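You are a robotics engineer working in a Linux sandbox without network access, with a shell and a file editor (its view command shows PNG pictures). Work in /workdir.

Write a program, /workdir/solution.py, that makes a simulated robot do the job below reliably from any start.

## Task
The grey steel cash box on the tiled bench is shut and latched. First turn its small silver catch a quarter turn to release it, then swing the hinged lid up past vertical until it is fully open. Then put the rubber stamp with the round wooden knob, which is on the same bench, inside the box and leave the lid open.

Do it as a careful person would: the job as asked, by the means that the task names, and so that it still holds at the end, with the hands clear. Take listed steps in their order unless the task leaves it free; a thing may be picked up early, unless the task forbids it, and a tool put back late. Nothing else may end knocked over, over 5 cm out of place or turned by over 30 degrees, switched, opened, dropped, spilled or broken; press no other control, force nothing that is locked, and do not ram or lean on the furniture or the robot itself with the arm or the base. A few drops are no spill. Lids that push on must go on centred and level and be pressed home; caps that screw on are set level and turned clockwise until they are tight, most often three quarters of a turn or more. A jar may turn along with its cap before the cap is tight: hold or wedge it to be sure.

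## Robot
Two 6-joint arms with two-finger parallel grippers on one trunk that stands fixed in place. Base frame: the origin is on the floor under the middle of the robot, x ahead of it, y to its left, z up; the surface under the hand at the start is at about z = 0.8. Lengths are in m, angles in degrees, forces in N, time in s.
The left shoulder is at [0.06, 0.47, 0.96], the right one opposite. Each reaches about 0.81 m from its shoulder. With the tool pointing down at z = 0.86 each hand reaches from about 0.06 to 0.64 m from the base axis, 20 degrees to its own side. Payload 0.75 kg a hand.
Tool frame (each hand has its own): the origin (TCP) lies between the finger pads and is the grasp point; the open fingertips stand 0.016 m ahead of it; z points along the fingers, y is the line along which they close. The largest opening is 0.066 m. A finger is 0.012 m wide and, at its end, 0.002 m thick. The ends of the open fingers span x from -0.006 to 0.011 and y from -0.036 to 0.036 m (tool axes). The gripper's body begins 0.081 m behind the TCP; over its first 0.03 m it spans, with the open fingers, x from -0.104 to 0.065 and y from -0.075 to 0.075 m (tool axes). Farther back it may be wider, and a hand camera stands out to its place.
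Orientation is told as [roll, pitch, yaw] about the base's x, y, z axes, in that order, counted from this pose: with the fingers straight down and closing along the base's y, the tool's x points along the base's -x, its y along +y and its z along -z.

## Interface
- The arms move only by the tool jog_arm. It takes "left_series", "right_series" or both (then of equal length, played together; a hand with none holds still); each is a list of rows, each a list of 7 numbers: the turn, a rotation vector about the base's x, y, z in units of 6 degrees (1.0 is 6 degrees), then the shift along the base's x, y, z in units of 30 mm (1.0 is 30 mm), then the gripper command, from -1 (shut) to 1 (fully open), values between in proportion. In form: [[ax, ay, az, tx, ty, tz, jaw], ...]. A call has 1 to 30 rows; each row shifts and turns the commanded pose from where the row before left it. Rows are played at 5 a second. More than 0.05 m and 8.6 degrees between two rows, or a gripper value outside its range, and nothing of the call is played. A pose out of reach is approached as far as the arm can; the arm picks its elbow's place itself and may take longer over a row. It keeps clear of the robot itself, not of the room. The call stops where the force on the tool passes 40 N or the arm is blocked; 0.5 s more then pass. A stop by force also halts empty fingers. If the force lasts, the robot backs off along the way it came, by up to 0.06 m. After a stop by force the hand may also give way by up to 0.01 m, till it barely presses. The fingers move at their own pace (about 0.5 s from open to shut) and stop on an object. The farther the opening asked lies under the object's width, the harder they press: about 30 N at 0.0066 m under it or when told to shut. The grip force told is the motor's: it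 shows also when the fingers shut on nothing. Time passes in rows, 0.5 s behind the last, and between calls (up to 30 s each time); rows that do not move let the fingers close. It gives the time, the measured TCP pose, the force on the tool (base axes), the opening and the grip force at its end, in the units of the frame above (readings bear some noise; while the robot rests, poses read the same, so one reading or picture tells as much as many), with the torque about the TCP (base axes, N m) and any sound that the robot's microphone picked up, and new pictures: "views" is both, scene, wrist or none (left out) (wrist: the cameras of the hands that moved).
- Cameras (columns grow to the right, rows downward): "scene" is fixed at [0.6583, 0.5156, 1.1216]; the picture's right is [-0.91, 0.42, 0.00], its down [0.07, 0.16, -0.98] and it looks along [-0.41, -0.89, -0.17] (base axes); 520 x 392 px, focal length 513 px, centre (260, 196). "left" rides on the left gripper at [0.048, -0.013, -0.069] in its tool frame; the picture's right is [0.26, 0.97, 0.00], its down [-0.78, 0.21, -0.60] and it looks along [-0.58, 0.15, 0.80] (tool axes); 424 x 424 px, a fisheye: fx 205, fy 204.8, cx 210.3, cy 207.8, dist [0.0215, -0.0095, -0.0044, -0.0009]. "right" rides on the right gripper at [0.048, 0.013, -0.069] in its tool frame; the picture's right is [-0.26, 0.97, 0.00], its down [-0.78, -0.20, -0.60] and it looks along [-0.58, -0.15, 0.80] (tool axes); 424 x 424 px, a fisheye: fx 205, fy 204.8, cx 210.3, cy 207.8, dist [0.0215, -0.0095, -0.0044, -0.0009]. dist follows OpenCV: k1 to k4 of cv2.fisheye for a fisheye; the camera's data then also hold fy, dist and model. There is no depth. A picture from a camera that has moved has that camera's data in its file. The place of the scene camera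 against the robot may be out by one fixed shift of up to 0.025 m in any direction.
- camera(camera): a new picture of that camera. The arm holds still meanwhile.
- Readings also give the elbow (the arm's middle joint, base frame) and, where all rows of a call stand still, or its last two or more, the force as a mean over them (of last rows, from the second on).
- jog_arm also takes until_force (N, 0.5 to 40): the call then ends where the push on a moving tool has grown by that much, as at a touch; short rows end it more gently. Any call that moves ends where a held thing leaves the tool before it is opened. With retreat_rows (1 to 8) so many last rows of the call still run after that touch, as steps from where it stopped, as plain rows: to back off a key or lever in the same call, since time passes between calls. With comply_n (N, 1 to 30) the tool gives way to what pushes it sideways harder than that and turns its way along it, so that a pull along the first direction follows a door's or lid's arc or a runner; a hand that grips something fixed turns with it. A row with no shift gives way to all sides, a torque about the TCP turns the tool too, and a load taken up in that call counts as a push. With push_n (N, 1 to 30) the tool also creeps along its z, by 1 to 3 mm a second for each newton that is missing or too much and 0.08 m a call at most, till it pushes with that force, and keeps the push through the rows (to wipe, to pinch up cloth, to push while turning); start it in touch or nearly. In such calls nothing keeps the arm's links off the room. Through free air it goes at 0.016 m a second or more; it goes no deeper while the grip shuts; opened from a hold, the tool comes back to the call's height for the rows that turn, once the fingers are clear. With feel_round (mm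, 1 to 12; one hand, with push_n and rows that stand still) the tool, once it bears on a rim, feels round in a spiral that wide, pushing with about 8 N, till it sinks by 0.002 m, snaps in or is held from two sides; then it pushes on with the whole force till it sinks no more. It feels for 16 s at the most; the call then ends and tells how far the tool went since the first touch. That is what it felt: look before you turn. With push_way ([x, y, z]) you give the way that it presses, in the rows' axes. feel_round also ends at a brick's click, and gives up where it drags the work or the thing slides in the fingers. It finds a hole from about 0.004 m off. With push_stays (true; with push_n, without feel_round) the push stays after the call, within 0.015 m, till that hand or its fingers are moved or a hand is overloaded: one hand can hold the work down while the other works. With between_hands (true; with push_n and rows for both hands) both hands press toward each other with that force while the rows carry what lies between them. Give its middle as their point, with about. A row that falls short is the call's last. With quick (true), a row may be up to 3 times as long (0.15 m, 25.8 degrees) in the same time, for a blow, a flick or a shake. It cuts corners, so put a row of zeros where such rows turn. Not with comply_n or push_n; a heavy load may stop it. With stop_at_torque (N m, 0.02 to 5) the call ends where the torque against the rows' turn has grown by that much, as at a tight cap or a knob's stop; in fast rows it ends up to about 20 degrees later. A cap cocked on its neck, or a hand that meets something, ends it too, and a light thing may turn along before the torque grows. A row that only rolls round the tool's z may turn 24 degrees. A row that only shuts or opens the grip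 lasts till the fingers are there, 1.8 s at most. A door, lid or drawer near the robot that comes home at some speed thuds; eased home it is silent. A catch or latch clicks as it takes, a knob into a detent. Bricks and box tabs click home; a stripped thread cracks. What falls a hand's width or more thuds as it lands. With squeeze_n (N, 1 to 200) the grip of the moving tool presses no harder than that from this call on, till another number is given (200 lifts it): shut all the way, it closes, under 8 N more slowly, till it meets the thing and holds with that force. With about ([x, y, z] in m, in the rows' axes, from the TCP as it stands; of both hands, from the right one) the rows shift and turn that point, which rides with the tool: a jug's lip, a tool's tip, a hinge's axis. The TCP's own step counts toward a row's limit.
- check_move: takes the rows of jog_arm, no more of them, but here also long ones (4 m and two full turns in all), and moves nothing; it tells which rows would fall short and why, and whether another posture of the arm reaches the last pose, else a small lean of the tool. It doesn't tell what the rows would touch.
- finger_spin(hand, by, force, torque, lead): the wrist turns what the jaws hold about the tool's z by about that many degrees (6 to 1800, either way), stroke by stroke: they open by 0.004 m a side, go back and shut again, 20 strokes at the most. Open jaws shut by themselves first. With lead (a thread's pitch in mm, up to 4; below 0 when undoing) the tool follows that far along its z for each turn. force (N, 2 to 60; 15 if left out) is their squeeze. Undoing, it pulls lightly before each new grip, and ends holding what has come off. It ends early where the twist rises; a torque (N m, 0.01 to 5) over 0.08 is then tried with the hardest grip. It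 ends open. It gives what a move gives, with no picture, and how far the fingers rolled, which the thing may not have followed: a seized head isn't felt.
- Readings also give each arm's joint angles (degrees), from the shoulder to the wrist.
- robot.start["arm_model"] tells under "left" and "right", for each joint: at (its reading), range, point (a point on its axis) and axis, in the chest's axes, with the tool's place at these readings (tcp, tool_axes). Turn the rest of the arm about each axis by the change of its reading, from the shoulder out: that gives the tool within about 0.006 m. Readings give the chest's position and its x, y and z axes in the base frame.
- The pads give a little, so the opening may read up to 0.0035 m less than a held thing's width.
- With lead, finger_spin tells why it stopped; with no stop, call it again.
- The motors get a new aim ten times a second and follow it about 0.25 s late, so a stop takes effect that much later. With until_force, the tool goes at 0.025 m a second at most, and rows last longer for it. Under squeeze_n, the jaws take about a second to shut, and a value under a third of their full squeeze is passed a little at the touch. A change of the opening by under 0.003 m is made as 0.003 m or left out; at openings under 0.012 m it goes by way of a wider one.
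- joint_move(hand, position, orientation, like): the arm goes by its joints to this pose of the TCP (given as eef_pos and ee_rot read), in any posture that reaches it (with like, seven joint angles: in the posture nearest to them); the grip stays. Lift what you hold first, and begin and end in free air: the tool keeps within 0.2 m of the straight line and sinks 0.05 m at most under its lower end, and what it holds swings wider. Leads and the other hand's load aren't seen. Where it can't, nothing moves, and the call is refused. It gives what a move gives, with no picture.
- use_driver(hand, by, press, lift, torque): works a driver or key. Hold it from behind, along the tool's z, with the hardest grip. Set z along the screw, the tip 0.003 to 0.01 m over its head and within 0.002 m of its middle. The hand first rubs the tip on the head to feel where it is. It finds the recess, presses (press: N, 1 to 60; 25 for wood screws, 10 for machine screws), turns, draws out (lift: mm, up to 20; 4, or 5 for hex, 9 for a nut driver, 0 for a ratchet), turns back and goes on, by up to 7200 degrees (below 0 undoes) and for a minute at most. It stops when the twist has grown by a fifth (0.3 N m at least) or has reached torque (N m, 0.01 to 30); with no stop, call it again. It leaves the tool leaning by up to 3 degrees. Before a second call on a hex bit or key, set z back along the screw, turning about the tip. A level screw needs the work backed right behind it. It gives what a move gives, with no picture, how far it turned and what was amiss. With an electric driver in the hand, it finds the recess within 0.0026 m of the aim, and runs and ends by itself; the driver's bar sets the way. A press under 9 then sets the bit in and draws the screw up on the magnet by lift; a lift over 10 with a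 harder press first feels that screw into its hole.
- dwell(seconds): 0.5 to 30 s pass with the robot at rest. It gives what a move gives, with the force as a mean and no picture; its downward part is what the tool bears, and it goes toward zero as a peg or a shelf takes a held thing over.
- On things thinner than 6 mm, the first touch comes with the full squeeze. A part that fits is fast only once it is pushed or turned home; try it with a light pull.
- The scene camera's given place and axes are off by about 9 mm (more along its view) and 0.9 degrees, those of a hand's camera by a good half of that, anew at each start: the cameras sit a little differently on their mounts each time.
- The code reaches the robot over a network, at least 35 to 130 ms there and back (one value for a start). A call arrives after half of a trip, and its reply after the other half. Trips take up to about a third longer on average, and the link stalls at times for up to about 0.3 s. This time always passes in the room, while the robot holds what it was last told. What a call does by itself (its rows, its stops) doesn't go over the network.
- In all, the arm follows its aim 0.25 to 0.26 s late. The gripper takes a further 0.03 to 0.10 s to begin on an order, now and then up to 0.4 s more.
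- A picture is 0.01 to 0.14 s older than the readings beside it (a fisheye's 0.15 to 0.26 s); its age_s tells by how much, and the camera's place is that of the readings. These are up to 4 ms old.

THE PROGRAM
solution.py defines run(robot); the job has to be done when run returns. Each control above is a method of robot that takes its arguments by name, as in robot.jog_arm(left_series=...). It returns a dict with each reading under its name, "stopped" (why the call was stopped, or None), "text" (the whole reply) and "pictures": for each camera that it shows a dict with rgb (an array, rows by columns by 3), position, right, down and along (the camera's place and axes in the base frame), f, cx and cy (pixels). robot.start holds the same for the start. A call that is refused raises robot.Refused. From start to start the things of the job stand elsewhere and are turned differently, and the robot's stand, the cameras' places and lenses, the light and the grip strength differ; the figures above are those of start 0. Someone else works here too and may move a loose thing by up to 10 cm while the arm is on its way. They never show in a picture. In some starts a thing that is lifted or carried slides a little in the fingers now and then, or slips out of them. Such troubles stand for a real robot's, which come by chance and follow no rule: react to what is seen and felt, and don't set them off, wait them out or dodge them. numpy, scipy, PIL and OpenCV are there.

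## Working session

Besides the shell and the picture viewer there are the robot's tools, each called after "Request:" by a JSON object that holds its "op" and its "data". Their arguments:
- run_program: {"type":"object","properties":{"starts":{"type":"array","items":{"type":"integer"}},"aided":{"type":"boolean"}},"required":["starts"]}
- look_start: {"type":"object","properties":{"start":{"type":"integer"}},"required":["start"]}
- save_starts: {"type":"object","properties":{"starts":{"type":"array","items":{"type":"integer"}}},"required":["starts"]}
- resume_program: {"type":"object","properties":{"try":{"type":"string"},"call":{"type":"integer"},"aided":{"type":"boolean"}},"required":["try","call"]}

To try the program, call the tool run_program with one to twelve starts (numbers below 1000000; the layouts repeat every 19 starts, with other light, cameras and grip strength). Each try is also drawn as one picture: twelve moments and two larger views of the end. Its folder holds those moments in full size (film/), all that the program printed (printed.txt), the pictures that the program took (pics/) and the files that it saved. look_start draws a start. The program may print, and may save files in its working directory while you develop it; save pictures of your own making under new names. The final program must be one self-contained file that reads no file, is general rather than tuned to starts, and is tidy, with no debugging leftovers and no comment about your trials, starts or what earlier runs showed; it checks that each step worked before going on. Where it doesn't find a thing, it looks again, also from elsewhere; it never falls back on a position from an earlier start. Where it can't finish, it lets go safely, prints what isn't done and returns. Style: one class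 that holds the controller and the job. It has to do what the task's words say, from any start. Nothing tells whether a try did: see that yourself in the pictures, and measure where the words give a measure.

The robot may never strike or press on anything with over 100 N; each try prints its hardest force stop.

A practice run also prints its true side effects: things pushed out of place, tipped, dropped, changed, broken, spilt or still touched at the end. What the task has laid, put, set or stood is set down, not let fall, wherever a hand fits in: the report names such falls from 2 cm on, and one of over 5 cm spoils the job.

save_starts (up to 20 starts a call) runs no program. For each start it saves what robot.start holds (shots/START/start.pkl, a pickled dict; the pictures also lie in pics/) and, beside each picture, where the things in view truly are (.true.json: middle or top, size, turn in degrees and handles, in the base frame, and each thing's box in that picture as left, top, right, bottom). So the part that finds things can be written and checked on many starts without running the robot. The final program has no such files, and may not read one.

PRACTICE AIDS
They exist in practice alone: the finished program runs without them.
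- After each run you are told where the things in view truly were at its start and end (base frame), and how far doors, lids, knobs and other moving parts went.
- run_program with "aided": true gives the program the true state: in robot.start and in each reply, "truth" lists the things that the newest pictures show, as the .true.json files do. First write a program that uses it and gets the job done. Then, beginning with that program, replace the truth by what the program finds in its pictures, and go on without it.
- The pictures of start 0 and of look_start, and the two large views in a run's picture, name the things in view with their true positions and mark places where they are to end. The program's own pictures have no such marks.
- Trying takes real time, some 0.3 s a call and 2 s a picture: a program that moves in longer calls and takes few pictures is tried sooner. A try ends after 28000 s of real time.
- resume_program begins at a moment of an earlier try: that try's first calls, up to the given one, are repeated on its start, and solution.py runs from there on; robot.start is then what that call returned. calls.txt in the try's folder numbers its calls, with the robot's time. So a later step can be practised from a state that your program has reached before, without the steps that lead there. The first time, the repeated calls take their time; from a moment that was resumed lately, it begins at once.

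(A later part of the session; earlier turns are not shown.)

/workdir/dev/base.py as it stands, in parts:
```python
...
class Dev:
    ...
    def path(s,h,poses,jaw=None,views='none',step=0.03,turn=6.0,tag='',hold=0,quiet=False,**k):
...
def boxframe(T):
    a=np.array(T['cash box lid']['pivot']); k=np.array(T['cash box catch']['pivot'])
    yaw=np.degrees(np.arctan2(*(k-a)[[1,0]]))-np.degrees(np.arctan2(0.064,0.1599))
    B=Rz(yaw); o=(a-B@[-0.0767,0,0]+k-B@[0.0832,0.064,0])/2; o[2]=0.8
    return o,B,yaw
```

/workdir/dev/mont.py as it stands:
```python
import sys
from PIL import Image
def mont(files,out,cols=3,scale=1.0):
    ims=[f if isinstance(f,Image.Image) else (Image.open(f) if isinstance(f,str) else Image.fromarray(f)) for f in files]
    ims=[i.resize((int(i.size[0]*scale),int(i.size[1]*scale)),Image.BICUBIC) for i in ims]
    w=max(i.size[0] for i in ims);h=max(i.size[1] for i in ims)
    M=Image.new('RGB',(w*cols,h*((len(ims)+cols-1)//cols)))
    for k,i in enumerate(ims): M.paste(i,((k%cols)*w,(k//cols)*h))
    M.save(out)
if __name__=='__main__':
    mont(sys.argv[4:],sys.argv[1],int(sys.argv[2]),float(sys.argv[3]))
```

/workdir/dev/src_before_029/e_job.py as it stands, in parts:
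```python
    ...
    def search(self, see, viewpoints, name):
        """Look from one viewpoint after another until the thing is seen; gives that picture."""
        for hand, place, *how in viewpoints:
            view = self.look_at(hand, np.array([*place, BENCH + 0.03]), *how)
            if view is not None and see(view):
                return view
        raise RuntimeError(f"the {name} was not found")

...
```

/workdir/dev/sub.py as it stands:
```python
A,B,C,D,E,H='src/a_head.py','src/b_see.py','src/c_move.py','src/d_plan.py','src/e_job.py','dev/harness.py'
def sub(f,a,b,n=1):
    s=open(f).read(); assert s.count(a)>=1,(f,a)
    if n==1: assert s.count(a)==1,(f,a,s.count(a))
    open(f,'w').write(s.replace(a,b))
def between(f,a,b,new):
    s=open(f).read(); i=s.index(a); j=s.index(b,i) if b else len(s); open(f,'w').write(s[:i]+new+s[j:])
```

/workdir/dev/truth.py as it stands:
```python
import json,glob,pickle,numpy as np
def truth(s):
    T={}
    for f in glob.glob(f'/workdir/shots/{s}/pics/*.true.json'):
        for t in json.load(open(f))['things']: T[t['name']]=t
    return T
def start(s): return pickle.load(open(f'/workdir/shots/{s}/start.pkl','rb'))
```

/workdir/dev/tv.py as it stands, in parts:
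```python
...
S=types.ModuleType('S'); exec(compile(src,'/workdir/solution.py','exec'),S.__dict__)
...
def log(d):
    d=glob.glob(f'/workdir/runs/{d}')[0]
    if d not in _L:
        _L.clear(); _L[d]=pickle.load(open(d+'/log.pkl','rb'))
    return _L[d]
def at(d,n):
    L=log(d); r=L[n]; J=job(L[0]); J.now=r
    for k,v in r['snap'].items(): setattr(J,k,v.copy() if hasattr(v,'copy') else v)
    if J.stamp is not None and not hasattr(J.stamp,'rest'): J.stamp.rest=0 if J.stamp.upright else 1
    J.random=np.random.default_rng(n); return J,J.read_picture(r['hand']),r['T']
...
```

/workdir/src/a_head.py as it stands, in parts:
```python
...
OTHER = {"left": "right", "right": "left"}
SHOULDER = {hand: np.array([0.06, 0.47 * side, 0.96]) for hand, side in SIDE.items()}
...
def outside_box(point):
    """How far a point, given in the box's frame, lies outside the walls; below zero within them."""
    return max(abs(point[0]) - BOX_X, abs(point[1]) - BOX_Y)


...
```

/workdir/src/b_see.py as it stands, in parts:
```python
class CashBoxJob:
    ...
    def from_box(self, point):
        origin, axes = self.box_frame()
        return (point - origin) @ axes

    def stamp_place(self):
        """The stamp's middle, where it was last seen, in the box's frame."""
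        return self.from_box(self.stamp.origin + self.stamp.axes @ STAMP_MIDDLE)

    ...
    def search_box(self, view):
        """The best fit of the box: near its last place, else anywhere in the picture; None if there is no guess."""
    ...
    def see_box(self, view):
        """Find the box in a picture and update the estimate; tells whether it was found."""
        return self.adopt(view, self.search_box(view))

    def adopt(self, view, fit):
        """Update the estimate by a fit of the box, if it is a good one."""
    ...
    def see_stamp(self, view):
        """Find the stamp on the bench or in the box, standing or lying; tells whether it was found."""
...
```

```bash
cd /workdir && python - <<'EOF'
import sys; sys.path.insert(0,'dev')
from sub import *
between(D,'''            room = outside_box(self.from_box(place))''','''        return spots
''','''            spot = self.from_box(place)
            to_own, to_other = (np.linalg.norm(place - SHOULDER[arm]) for arm in (hand, OTHER[hand]))
            if outside_box(spot) > 0.075:
                spots.append((200 * to_other if self.lid else 20 * to_own - 400 * min(outside_box(spot), 0.17), spot))
''')
EOF
awk 'length>120 {print FILENAME": "$0}' src/*.py; cd dev; time python mc2.py 200 300 0.04
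cat > t24.py <<'EOF'
from tv import *
import re, multiprocessing as mp
def one(d):
    d=d.split('/')[-1]; out=[]; txt=open(f'/workdir/runs/{d}/out.txt').read(); ph=''
    for l in txt.split('\n'):
        if l and l[0]!=' ': ph=l.split()[0]
        m=re.search(r'# (\d+) see_stamp True',l)
        if not m or ph!='pick_stamp': continue
        J,v,T=at(d,int(m[1]))
        if 'rubber stamp' not in T or 'cash box lid' not in T: continue
        o,B,yaw=boxframe(T); tl=(np.array(T['rubber stamp']['centre'])-o)@B
        if S.outside_box(tl)>.14: continue
        J.see_stamp(v); e0=J.stamp_place()-tl; s0=J.state.copy()
        f=J.search_box(v); ok=J.adopt(v,f); J.see_stamp(v); e1=J.stamp_place()-tl
        out.append((d,int(m[1]),round(S.outside_box(tl),3),ok,round(f.score,2),int(f.count),(e0[:2]*1000).round().tolist(),(e1[:2]*1000).round().tolist(),'box moved',round(1000*np.linalg.norm(J.state[:2]-s0[:2])),round(np.degrees(J.state[2]-s0[2]))))
    return out[:3]
if __name__=='__main__':
    ds=[d for p in sys.argv[1:] for d in sorted(glob.glob(f'/workdir/runs/{p}_start*')) if glob.glob(d+'/log.pkl')]
    for r in sum(mp.Pool(2).map(one,ds,1),[]): print(*r)
EOF
python t24.py 026 025 023 022 021
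```

```text
Counter({('R C L P', ''): 100})
zmax [0.9845  1.03225 1.0682  1.206  ]
214 16 [0.446, 0.006] -143 [0.05, 0.123] R C L P  0.967 [('r', 0, 15), ('r', 20, 2)]
287 16 [0.446, 0.006] -141 [0.054, 0.121] R C L P  0.971 [('r', 0, 16), ('r', 20, 2)]
026_start110 20 0.061 True 0.79 55 [-1.0, 13.0] [31.0, 9.0] box moved 30 13
026_start110 21 0.061 True 0.77 33 [-1.0, 13.0] [-17.0, 2.0] box moved 4 0
026_start110 22 0.061 True 0.74 50 [1.0, 11.0] [13.0, 5.0] box moved 4 1
026_start2 19 0.135 True 0.89 48 [-0.0, 8.0] [1.0, 5.0] box moved 0 1
026_start2 20 0.135 True 0.84 53 [0.0, 9.0] [0.0, 5.0] box moved 0 1
026_start2 21 0.135 True 0.9 43 [0.0, 9.0] [-1.0, 4.0] box moved 2 0
026_start3 19 0.084 True 0.85 60 [2.0, -7.0] [-6.0, 4.0] box moved 3 -1
026_start3 20 0.084 True 0.85 59 [2.0, -7.0] [-6.0, 5.0] box moved 2 -1
026_start3 21 0.084 True 0.88 55 [2.0, -6.0] [-9.0, 8.0] box moved 1 -3
026_start34 22 0.064 True 0.82 151 [-8.0, 11.0] [7.0, 1.0] box moved 3 1
026_start34 23 0.064 True 0.91 104 [-6.0, 12.0] [2.0, -4.0] box moved 6 0
026_start34 24 0.064 True 0.86 102 [-4.0, 10.0] [4.0, -3.0] box moved 5 0
026_start53 20 0.06 True 0.78 46 [2.0, 14.0] [12.0, -1.0] box moved 6 -1
026_start53 21 0.06 True 0.81 36 [3.0, 13.0] [-18.0, 3.0] box moved 5 -1
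026_start53 22 0.06 True 0.71 45 [4.0, 11.0] [8.0, -2.0] box moved 5 -1
025_start110 20 0.06 True 0.83 40 [-1.0, 15.0] [3.0, 1.0] box moved 3 0
025_start110 21 0.06 True 0.82 38 [-1.0, 15.0] [4.0, 2.0] box moved 2 0
025_start110 22 0.06 True 0.84 62 [2.0, 17.0] [6.0, 2.0] box moved 3 0
025_start34 20 0.064 True 0.82 54 [1.0, 12.0] [11.0, 4.0] box moved 3 1
025_start34 21 0.064 True 0.79 55 [0.0, 12.0] [13.0, 4.0] box moved 2 1
025_start34 22 0.064 True 0.86 40 [2.0, 15.0] [4.0, 1.0] box moved 3 0
025_start36 19 0.1 True 0.8 49 [-8.0, 2.0] [3.0, -0.0] box moved 1 1
025_start36 20 0.1 True 0.85 45 [-7.0, 2.0] [-2.0, -1.0] box moved 1 0
025_start36 21 0.1 True 0.84 38 [-6.0, 2.0] [-3.0, -1.0] box moved 1 0
025_start39 18 0.124 False 0.41 43 [4.0, 2.0] [4.0, 2.0] box moved 0 0
025_start39 19 0.124 True 0.66 27 [4.0, 2.0] [9.0, 6.0] box moved 1 1
025_start39 20 0.124 False 0.45 46 [5.0, 3.0] [4.0, 3.0] box moved 0 0
023_start20 44 0.117 False 0.39 45 [5.0, 0.0] [5.0, 0.0] box moved 0 0
023_start20 45 0.117 True 0.66 30 [5.0, -1.0] [12.0, -4.0] box moved 5 -1
023_start20 46 0.117 False 0.47 51 [5.0, 1.0] [5.0, 1.0] box moved 0 0
023_start31 43 0.125 False 0 7 [20.0, 15.0] [20.0, 15.0] box moved 0 0
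023_start31 44 0.125 False 0 16 [19.0, 15.0] [19.0, 15.0] box moved 0 0
023_start31 45 0.125 False 0.38 29 [17.0, 12.0] [17.0, 12.0] box moved 0 0
023_start33 39 0.104 True 0.83 111 [21.0, 1.0] [-0.0, -4.0] box moved 10 -2
023_start33 40 0.104 True 0.84 114 [21.0, -0.0] [-1.0, -3.0] box moved 10 -2
023_start33 41 0.104 True 0.84 91 [21.0, 1.0] [1.0, -2.0] box moved 10 -2
022_start26 25 0.082 True 0.79 26 [-6.0, 6.0] [1.0, 1.0] box moved 1 2
022_start26 26 0.082 False 0.48 28 [-8.0, 8.0] [-8.0, 8.0] box moved 0 0
022_start26 27 0.082 False 0.35 26 [-7.0, 7.0] [-8.0, 7.0] box moved 0 0
022_start27 24 -0.072 True 0.79 123 [3.0, -0.0] [2.0, -0.0] box moved 3 0
022_start27 25 -0.072 True 0.77 122 [3.0, -1.0] [1.0, -0.0] box moved 3 0
022_start27 26 -0.072 True 0.78 108 [3.0, -1.0] [1.0, -1.0] box moved 3 0
022_start29 18 0.096 False 0.62 26 [-3.0, 7.0] [-4.0, 6.0] box moved 0 0
022_start29 19 0.096 False 0.5 26 [-2.0, 8.0] [-3.0, 7.0] box moved 0 0
022_start29 20 0.096 False 0.4 26 [-1.0, 6.0] [-1.0, 7.0] box moved 0 0
021_start21 18 0.135 True 0.86 38 [0.0, 9.0] [2.0, 3.0] box moved 0 1
021_start21 19 0.135 True 0.85 27 [-0.0, 10.0] [1.0, 5.0] box moved 0 1
021_start21 20 0.135 False 0 6 [-0.0, 9.0] [-0.0, 10.0] box moved 0 0
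021_start22 19 0.058 True 0.83 64 [3.0, -10.0] [-4.0, 1.0] box moved 4 -1
021_start22 20 0.058 True 0.81 61 [1.0, -8.0] [-3.0, 2.0] box moved 5 0
021_start22 21 0.058 True 0.81 61 [2.0, -8.0] [-2.0, 2.0] box moved 6 0
real	2m39.889s
user	5m11.029s
sys	0m0.142s
```

```bash
cd /workdir/dev && cat > t25.py <<'EOF'
from tv import *
import re, multiprocessing as mp
def one(d):
    d=d.split('/')[-1]; out=[]; txt=open(f'/workdir/runs/{d}/out.txt').read(); ph=''
    for l in txt.split('\n'):
        if l and l[0]!=' ': ph=l.split()[0]
        m=re.search(r'# (\d+) see_box True lid 0',l)
        if not m or ph!='find_box': continue
        J,v,T=at(d,int(m[1]))
        if 'rubber stamp' not in T or 'cash box lid' not in T or J.stamp is None: continue
        o,B,yaw=boxframe(T); tl=(np.array(T['rubber stamp']['centre'])-o)@B
        if not J.see_box(v): continue
        e0=J.stamp_place()-tl; ok=J.see_stamp(v); e1=J.stamp_place()-tl
        out.append((d,int(m[1]),v.hand,round(S.outside_box(tl),3),ok,J.stamp.rest,round(J.stamp.score,2),round(1000*np.linalg.norm(e0[:2])),round(1000*np.linalg.norm(e1[:2]))))
    return out
if __name__=='__main__':
    ds=[d for p in sys.argv[1:] for d in sorted(glob.glob(f'/workdir/runs/{p}_start*')) if glob.glob(d+'/log.pkl')]
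    R=sum(mp.Pool(2).map(one,ds,1),[])
    K=[r for r in R if r[4]]; print(len(R),len(K),'before',np.percentile([r[7] for r in R],[50,90,100]),'after',np.percentile([r[8] for r in K],[50,90,100]))
    for r in R:
        if not r[4] or r[5] or r[8]>12: print(*r)
EOF
python t25.py 026 025 023 022 021 020
```

```text
41 28 before [20. 33. 48.] after [ 5.  20.2 26. ]
026_start110 4 left 0.059 False 0 0.91 33 33
026_start18 4 left 0.203 True 0 0.82 39 15
026_start34 4 left 0.059 False 0 0.91 30 30
026_start4 4 left 0.261 True 0 0.69 46 23
026_start53 4 left 0.06 False 0 0.93 31 31
025_start110 4 left 0.059 False 0 0.91 33 33
025_start34 4 left 0.059 False 0 0.91 30 30
025_start36 4 left 0.192 False 0 0.84 14 14
025_start42 4 left 0.261 True 0 0.64 46 26
025_start50 4 left 0.19 True 0 0.69 26 18
023_start31 4 left 0.19 False 0 0.91 25 25
023_start31 21 right 0.125 False 0 0.91 27 27
022_start26 4 left 0.127 True 0 0.64 26 16
022_start27 4 left 0.283 True 0 0.72 6 26
022_start30 4 left 0.217 False 0 0.87 20 20
021_start21 4 left 0.125 False 0 0.91 13 13
021_start22 6 right 0.058 False 0 0.88 19 19
021_start32 4 left 0.152 True 0 0.76 6 13
020_start21 4 left 0.125 False 0 0.9 13 13
020_start23 4 left 0.261 False 0 0.82 48 48
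020_start24 4 left 0.327 True 0 0.8 9 19
```

```bash
cd /workdir && ls && ls src dev && wc -l src/*.py && md5sum solution.py dev/final_v1.py && cat src/a_head.py
```

```text
__pycache__
dev
mk.sh
mkdrop.sh
mkhalf.sh
pics
runs
shots
solution.py
src
start0
dev:
base.py
boxcal.py
dev2.py
dev3.py
drop.py
e1.py
e2.py
e3.py
e4.py
e5.py
e6.py
e7.py
final_v1.py
fingercal.pkl
fingercal.py
gaps.py
half.py
harness.py
mc.py
mc1.py
mc2.py
mont.py
moves.py
slide.py
src_before_026
src_before_029
sub.py
summ.py
t1.py
t10.py
t11.py
t12.py
t13.py
t14.py
t15.py
t16.py
t2.py
t20.py
t21.py
t22.py
t23.py
t24.py
t25.py
t3.py
t4.py
t5.py
t6.py
t7.py
t8.py
t9.py
truth.py
tv.py
v.py
vh.py
vis0.py
vs.py

src:
a_head.py
b_see.py
c_move.py
d_plan.py
e_job.py
f_run.py
  363 src/a_head.py
  452 src/b_see.py
  213 src/c_move.py
  152 src/d_plan.py
  268 src/e_job.py
    4 src/f_run.py
 1452 total
506c45bf00675481c61d4ff57123d0dd  solution.py
506c45bf00675481c61d4ff57123d0dd  dev/final_v1.py
"""Unlatch the cash box, swing its lid fully open and put the rubber stamp inside.

The hand cameras are calibrated on the robot's own fingers. The box is found by
fitting its edges and the stamp by fitting its outline, anew before each touch.
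Lengths are in m and angles in degrees, except in the estimator (radians).
"""
from contextlib import suppress
from functools import lru_cache, partial
from itertools import product
from types import SimpleNamespace

import cv2
import numpy as np
from scipy.ndimage import gaussian_filter1d, maximum_filter
from scipy.spatial.distance import cdist
from scipy.spatial.transform import Rotation

X, Y, Z = np.eye(3)

# The workplace: the bench with what lies flat on it, the robot's platform and trunk, the goods at the far side.
BENCH, CARTON = 0.8, 0.625
WORK_LOW, WORK_HIGH = np.array([0.2, -0.55]), np.array([0.67, 0.35])
FIXED_BLOCKS = {"bench": ([-0.3, -1.0, 0.5], [1.2, 1.0, BENCH + 0.016]),
                "platform": ([-0.3, -0.7, 0.5], [0.17, 0.7, 0.84]),
                "trunk": ([-0.3, -0.12, 0.5], [0.08, 0.12, 1.5]),
                "carton": ([CARTON, -0.45, 0.5], [1.2, -0.05, 0.94]),
                "goods": ([0.68, -1.0, 0.5], [1.2, 1.0, 0.95])}

# Viewpoints for a search: hand, place looked at, distance, lean and swing.
BOX_VIEWS = [("left", (0.44, 0.03), 0.42, 25, 0), ("right", (0.44, 0.0), 0.42, 25, 0),
             ("left", (0.48, 0.1), 0.36, 15, 30), ("right", (0.38, -0.12), 0.36, 15, -30),
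             ("left", (0.34, 0.0), 0.38, 15, -15), ("left", (0.44, 0.22), 0.4, 10, 0)]
STAMP_VIEWS = [("right", (0.42, -0.25), 0.36, 15, 0), ("right", (0.38, -0.08), 0.34, 15, 0),
               ("left", (0.4, 0.15), 0.36, 15, 0), ("right", (0.54, -0.3), 0.32, 20, 0),
               ("right", (0.32, -0.4), 0.32, 10, 0), ("left", (0.54, 0.0), 0.32, 30, 0)]

# The arms. Joints: waist, shoulder, elbow, forearm roll, wrist bend, wrist roll.
SIDE = {"left": 1, "right": -1}
OTHER = {"left": "right", "right": "left"}
SHOULDER = {hand: np.array([0.06, 0.47 * side, 0.96]) for hand, side in SIDE.items()}
UPPER_ARM, FOREARM, HAND_LENGTH, ELBOW_OFFSET = 0.3059, 0.3, 0.1997, 11.3
JOINT_LOW = np.array([-150, -95, 33, -125, 18, -165])
JOINT_HIGH = np.array([150, 64, 150, 125, 118, 165])
DEAD_BAND = np.array([0.15, 1.3, 0.45, 0.25, 0.35, 0.3])
PARKED = {hand: np.array([-20 * side, -35, 125, 0, 65, 0]) for hand, side in SIDE.items()}
STILL = np.zeros(6)
MAX_GAP = 0.066
TIPS = np.array([0.0027, 0.0, 0.016])
POSE_SPREAD = np.array([0.0035] * 3 + [0.05] * 3)
MOUNT_SPREAD = np.array([0.005] * 3 + [0.008] * 3)
SLOT = {"left": slice(3, 9), "right": slice(9, 15)}

# The cash box in its own frame: origin under its middle, x to its front, z up.
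BOX_X, BOX_Y, RIM, LID_TOP, WALL = 0.0745, 0.1, 0.063, 0.067, 0.002
TAB_X, TAB_Y = 0.0927, 0.0247
HINGE = np.array([-0.0767, 0.0, RIM])
PIVOT = np.array([0.083, 0.064, 0.0])
LID_OPEN, CATCH_OPEN = 100, 90

# The extra room that the arms leave behind the open lid, where a light touch would shut it.
LID_BERTH = 0.014

# The ground round the box, in its frame, that the hands and the open lid need free of the stamp.
FREE_LOW, FREE_HIGH = np.array([-BOX_X - 0.085, -BOX_Y - 0.05]), np.array([BOX_X + 0.06, BOX_Y + 0.05])

# The stamp in its own frame: origin under its block, z up through the knob.
KNOB = np.array([0.0, 0.0, 0.061])
KNOB_RADIUS = 0.015
STAMP_MIDDLE = np.array([0.0, 0.0, 0.036])
RESTING_SPREAD = np.array([0.1, 0.1, 0.005, 0.06, 0.06, 10])
STAMP_SPHERES = np.array([[-0.018, 0, 0.014, 0.019], [0.018, 0, 0.014, 0.019], [0, 0, 0.04, 0.012], [*KNOB, 0.017]])
HELD_SPREAD = np.array([0.005] * 3 + [0.2] * 3)

# How the hand works: its openings, its press on the catch (N), and the lid angles that the fingers pass through.
CATCH_GAP, FORK_GAP, KNOB_GAP = 0.024, 0.05, 0.052
CATCH_PRESSES = (15, 11, 8)
FORK_BELOW, LID_AJAR = -2, 13
LID_ARC = np.r_[0:14:1.5, 16:85:3, 85:LID_OPEN + 2]

# The distances from its goal at which the hand takes a fresh look.
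CATCH_STOPS = (0.05, 0.035, 0.022)
FORK_STOPS = (0.073, 0.061, 0.049, 0.037, 0.025)
KNOB_STOPS = (0.09, 0.065, 0.045)

# How high the stamp is lifted off the bench, and how high it comes in over the box's floor.
LIFT, PLACE_ABOVE = 0.05, 0.095

# Spots on the box's floor with their costs; the cost of passing the stamp on by way of the bench, once and again.
BOX_SPOTS = [(200 * np.hypot(x - 0.005, y), np.array([x, y, WALL]))
             for x in (0.005, -0.018, 0.024) for y in (0, -0.025, 0.025, -0.048, 0.048)]
RELAY_COST, SECOND_RELAY_COST = 55, 200

# How many steps, repeated ones included, are tried before the job is given up.
MAX_STEPS = 16


def sin(deg):
    return np.sin(np.radians(deg))


def cos(deg):
    return np.cos(np.radians(deg))


def ry(deg):
    c, s = cos(deg), sin(deg)
    return np.array([[c, 0, s], [0, 1, 0], [-s, 0, c]])


def rz(deg):
    c, s = cos(deg), sin(deg)
    return np.array([[c, -s, 0], [s, c, 0], [0, 0, 1]])


def turn(vector):
    return cv2.Rodrigues(np.asarray(vector, float))[0]


def turn_between(start, end):
    return Rotation.from_matrix(end @ start.T).as_rotvec()


def unit(vectors):
    return vectors / (np.linalg.norm(vectors, axis=-1, keepdims=True) + 1e-12)


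def wrap(deg):
    return (deg + 180) % 360 - 180


def bearing(vector):
    return np.degrees(np.arctan2(vector[1], vector[0]))


def leaning(heading, lean):
    """The direction that leans from straight down toward a heading."""
    return rz(heading) @ [sin(lean), 0, -cos(lean)]


def tool_axes(aim, closing):
    """The tool's axes with the fingers along aim, closing as near as may be along closing."""
    y = unit(closing - aim * (closing @ aim))
    return np.column_stack([np.cross(y, aim), y, aim])


def forward(hand, joints):
    """The elbow, the wrist, the TCP and the tool's axes at these joint angles."""
    waist, shoulder, elbow, roll, bend, spin = joints
    lower = rz(waist) @ ry(shoulder + elbow)
    axes = lower @ rz(roll) @ ry(bend) @ rz(spin)
    at_elbow = SHOULDER[hand] + UPPER_ARM * rz(waist) @ ry(shoulder + ELBOW_OFFSET)[:, 2]
    at_wrist = at_elbow + FOREARM * lower[:, 2]
    return at_elbow, at_wrist, at_wrist + HAND_LENGTH * axes[:, 2], axes


def inverse(hand, tcp, axes):
    """The joint angles for a pose; a pose too far away gives the stretched arm."""
    wrist = tcp - HAND_LENGTH * axes[:, 2] - SHOULDER[hand]
    fold = (wrist @ wrist - UPPER_ARM ** 2 - FOREARM ** 2) / (2 * UPPER_ARM * FOREARM)
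    fold = np.degrees(np.arccos(np.clip(fold, -1, 1)))
    slope = (bearing([wrist[2], np.hypot(*wrist[:2])])
             - bearing([UPPER_ARM + FOREARM * cos(fold), FOREARM * sin(fold)]))
    rest = (rz(bearing(wrist)) @ ry(slope + fold)).T @ axes
    return np.array([bearing(wrist), slope - ELBOW_OFFSET, fold + ELBOW_OFFSET, bearing(rest[:, 2]),
                     np.degrees(np.arccos(np.clip(rest[2, 2], -1, 1))),
                     bearing([-rest[2, 0], rest[2, 1]])])


def strain(joints):
    """How awkward a posture is; infinite where it is too near the arm's limits."""
    if (joints < JOINT_LOW).any() or (joints > JOINT_HIGH).any():
        return np.inf
    return (0.08 * abs(joints[3]) + 0.4 * max(0, 60 - joints[2]) + 1.5 * max(0, 47 - joints[2])
            + 0.3 * max(0, 35 - joints[4]) + 0.1 * max(0, abs(joints[5]) - 130))


def rows_between(start, end, step):
    """Rows of jog_arm, without the gripper's value, that lead from one pose to another."""
    rotation, shift = np.degrees(turn_between(start[1], end[1])), end[0] - start[0]
    count = int(np.ceil(max(np.linalg.norm(rotation) / 7, np.linalg.norm(shift) / step, 1)))
    return [np.concatenate([rotation / 6, shift / 0.03]) / count] * count


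def finger_section(gap, depth):
    """The corners of a finger's cross-section, so far behind its tip (tool frame)."""
    xs = -0.0021 - 0.362 * depth, 0.0076 + 0.203 * depth
    ys = gap / 2 + 0.1 * depth, gap / 2 + 0.002 + 0.432 * min(depth, 0.05)
    return np.array([[x, y, TIPS[2] - depth] for x in xs for y in ys])


@lru_cache(maxsize=None)
def hand_spheres(gap):
    """Spheres (x, y, z, radius) that fill the gripper, in the tool frame."""
    spheres = [[x, y, -0.097, 0.019] for x in (-0.014, 0.014) for y in np.linspace(-0.06, 0.06, 6)]
    spheres += [[0.047, y, z, 0.02] for y in (-0.015, 0.015) for z in (-0.08, -0.1)]
    spheres += [[x, 0, z, 0.027] for x in (-0.05, -0.08) for z in (-0.105, -0.135)]
    spheres += [[0, 0, z, 0.04] for z in (-0.135, -0.165, -0.2)]
    for depth in (0.002, 0.009, 0.018, 0.029, 0.042, 0.057, 0.075):
        corners = finger_section(gap, depth)
        (x0, y0, z), (x1, y1, _) = corners[0], corners[3]
        radius = (y1 - y0) / 2 + 0.001
        spheres += [[x, side * (y0 + y1) / 2, z, radius]
                    for x in np.linspace(x0 + radius, x1 - radius, 3) for side in (1, -1)]
    return np.array(spheres)


def block(low, high, axes=np.eye(3), origin=np.zeros(3)):
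    """A cuboid as its middle, axes and half sizes."""
    low, high = np.array(low, float), np.array(high, float)
    return origin + axes @ (low + high) / 2, axes, (high - low) / 2


def block_corners(cuboid):
    middle, axes, half = cuboid
    return middle + (np.array(list(product((-1, 1), repeat=3))) * half) @ axes.T


def outside_box(point):
    """How far a point, given in the box's frame, lies outside the walls; below zero within them."""
    return max(abs(point[0]) - BOX_X, abs(point[1]) - BOX_Y)


def box_blocks(lid, catch):
    """The parts of the box in its own frame, with lid and catch at these angles."""
    back, front, swing = HINGE[0] + BOX_X, BOX_X - HINGE[0], ry(-lid)
    parts = {
        "body": block([-BOX_X, -BOX_Y, 0], [BOX_X, BOX_Y, RIM if lid else LID_TOP]),
        "tab": block([front, -TAB_Y, 0], [TAB_X - HINGE[0], TAB_Y, LID_TOP - RIM], swing, HINGE),
        "tongue": block([-0.027, -0.0048, 0.068], [0.0085, 0.0048, 0.071], rz(catch), PIVOT),
        "wing": block([-0.0146, -0.0018, 0.071], [0.0078, 0.0018, 0.0843], rz(catch), PIVOT),
        "bracket": block([-0.0085, -0.008, 0.045], [0.007, 0.008, 0.06], origin=PIVOT)}
    if lid:
        parts["lid"] = block([-back, -BOX_Y, 0], [front, BOX_Y, LID_TOP - RIM], swing, HINGE)
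    return parts


def edge_samples(cuboid, spacing, eye):
    """Points along a cuboid's edges, with the edges' directions.

    A face seen almost edge-on gives only its near edge, and edges in the bench's shadow give few points.
    """
    middle, axes, half = cuboid
    points, directions = [], []
    for axis, a, b in product(range(3), (-1, 1), (-1, 1)):
        sides = np.roll([0.0, a, b], axis)
        on_bench = middle[2] + sides[2] * half[2] < 0.001
        count = int(2 * half[axis] / (3 * spacing if on_bench else spacing))
        local = (sides + np.outer((2 * np.arange(count) + 1) / max(count, 1) - 1, np.eye(3)[axis])) * half
        sight = (eye - middle) @ axes - local
        widths = 2 * np.delete(half, axis)[::-1] * unit(np.delete(sight * sides, axis, 1))
        local = local[(widths.min(1) > 0) | (widths.max(1) > 0.03 * np.linalg.norm(sight, axis=1))]
        points.append(middle + local @ axes.T)
        directions.append(np.tile(axes[:, axis], (len(local), 1)))
    return np.concatenate(points), np.concatenate(directions)


def in_sight(points, eye, cuboids):
    """Which of the points no cuboid hides from the eye."""
    seen = np.ones(len(points), bool)
    for middle, axes, half in cuboids:
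        start, way = (points - middle) @ axes, (eye - points) @ axes + 1e-12
        near, far = (-half + 1e-4 - start) / way, (half - 1e-4 - start) / way
        seen &= np.minimum(near, far).max(1).clip(0) >= np.maximum(near, far).min(1).clip(None, 1)
    return seen


def stamp_hulls():
    """Point sets whose convex hulls make up the stamp: block, neck and knob."""
    def rings(profile):
        return np.array([[r * cos(a), r * sin(a), z] for z, r in profile for a in range(0, 360, 24)])
    ball = [(KNOB[2] + KNOB_RADIUS * sin(a), KNOB_RADIUS * cos(a)) for a in range(-30, 91, 20)]
    return [block_corners(block([-0.0295, -0.014, 0.004], [0.0295, 0.014, 0.015])),
            rings([(0.015, 0.006), (0.036, 0.006)]), rings([(0.036, 0.006)] + ball)]


STAMP_HULLS = stamp_hulls()
STAMP_POINTS = np.concatenate(STAMP_HULLS + [STAMP_HULLS[0][::2] * [1, 1, 0]])
STAMP_RESTS = [np.eye(3), ry(90) @ rz(90), ry(106)]
REST_HEIGHTS = [((STAMP_MIDDLE - STAMP_POINTS) @ axes[2]).max() for axes in STAMP_RESTS]
STAMP_UPS = np.array([Z] + [rz(yaw) @ axes[2] for axes in STAMP_RESTS[1:] for yaw in (0, 180)])
UPRIGHT = 0


def project(lens, points):
    """Fisheye pixels of points in the camera's frame."""
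    radius = np.hypot(points[..., 0], points[..., 1]) + 1e-12
    angle = np.arctan2(radius, points[..., 2])
    bent = angle * np.polyval(lens.bend, np.minimum(angle, 1.4) ** 2)
    return points[..., :2] * (bent / radius)[..., None] * lens.focus + lens.centre


def pixel_rays(lens, shape):
    """The direction of each pixel in the camera's frame."""
    flat = (np.dstack(np.meshgrid(np.arange(shape[1]), np.arange(shape[0]))) - lens.centre) / lens.focus
    angles = np.linspace(0, 1.4, 200)
    angle = np.interp(np.linalg.norm(flat, axis=2), angles * np.polyval(lens.bend, angles ** 2), angles)
    return np.dstack([unit(flat) * np.sin(angle)[..., None], np.cos(angle)])


def sample(image, pixels, outside=0):
    if not pixels.size:
        return np.zeros(pixels.shape[:2] + image.shape[2:])
    pixels = pixels.astype(np.float32)
    return cv2.remap(image, pixels[..., 0], pixels[..., 1], cv2.INTER_LINEAR, borderValue=outside)


def fill_hull(image, pixels):
    cv2.fillConvexPoly(image, cv2.convexHull(np.round(pixels * 16).astype(np.int32)), 1, shift=4)


def grow(mask, pixels):
    shape = cv2.getStructuringElement(cv2.MORPH_ELLIPSE, (2 * pixels + 1,) * 2)
    return cv2.dilate(mask.astype(np.uint8), shape) > 0


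def match_edges(view, hidden, points, directions, reach):
    """For model edge points (camera frame): the picture's edge nearby, its normal and its weight."""
    pixels = project(view.lens, points)
    along = unit(project(view.lens, points + 1e-4 * directions) - pixels)
    normal = along[:, ::-1] * [1, -1]
    lines = pixels[:, None] + np.arange(-reach - 2, reach + 3)[:, None] * normal[:, None]
    profile = sum(sample(view.colour, lines + k * along[:, None]) for k in (-1.3, 0, 1.3)) / 3
    slope = np.linalg.norm(profile[:, 2:] - profile[:, :-2], axis=2) / 3.46
    before, here, after = slope[:, :-2], slope[:, 1:-1], slope[:, 2:]
    offset = np.arange(-reach, reach + 1) + np.clip(
        0.5 * (before - after) / np.minimum(before - 2 * here + after, -1e-6), -0.5, 0.5)
    covered = sample(hidden, lines[:, 2:-2], 1) > 0
    strength = np.where((here >= before) & (here > after) & ~covered, here, 0)
    appeal = np.minimum(strength, 0.04 + 0.2 * strength) * np.exp(-(offset / (0.9 * reach)) ** 2)
    best = np.arange(len(points)), appeal.argmax(1)
    return SimpleNamespace(pixels=pixels + offset[best][:, None] * normal, normal=normal, miss=offset[best],
                           weight=np.clip(strength[best] / 0.025, 0, 1) ** 2 * ~covered[:, reach],
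                           seen=~covered[:, reach])


def fit_edges(view, hidden, place, start, mean, cov, reaches, noise):
    """Fit a model to a picture's edges, under a prior.

    place(x) gives the model's edge points and directions in the camera's frame. The result holds
    the parameters, and the picture's own information about them as a quadratic form.
    """
    x, prior = start.copy(), np.linalg.inv(cov)
    for reach in reaches:
        match = match_edges(view, hidden, *place(x), reach)

        def misses(at):
            return ((project(view.lens, place(at)[0]) - match.pixels) * match.normal).sum(1)

        miss = misses(x)
        jacobian = np.column_stack([(misses(x + 1e-6 * d) - miss) / 1e-6 for d in np.eye(len(x))])
        step = np.zeros(len(x))
        for _ in range(4):
            weight = match.weight / (1 + ((miss + jacobian @ step) / (0.25 * reach)) ** 2) / noise ** 2
            info, pull = jacobian.T @ (jacobian * weight[:, None]), -jacobian.T @ (weight * miss)
            step = np.linalg.solve(info + prior, pull + prior @ (mean - x))
        x += step
    return SimpleNamespace(x=x, info=info, pull=pull - info @ step)


def edge_support(view, hidden, points, directions):
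    """How many model edge points lie on an edge of the picture, and how many are in view."""
    match = match_edges(view, hidden, points, directions, 3)
    return (match.weight * np.exp(-(match.miss / 1.5) ** 4)).sum(), match.seen.sum()
```

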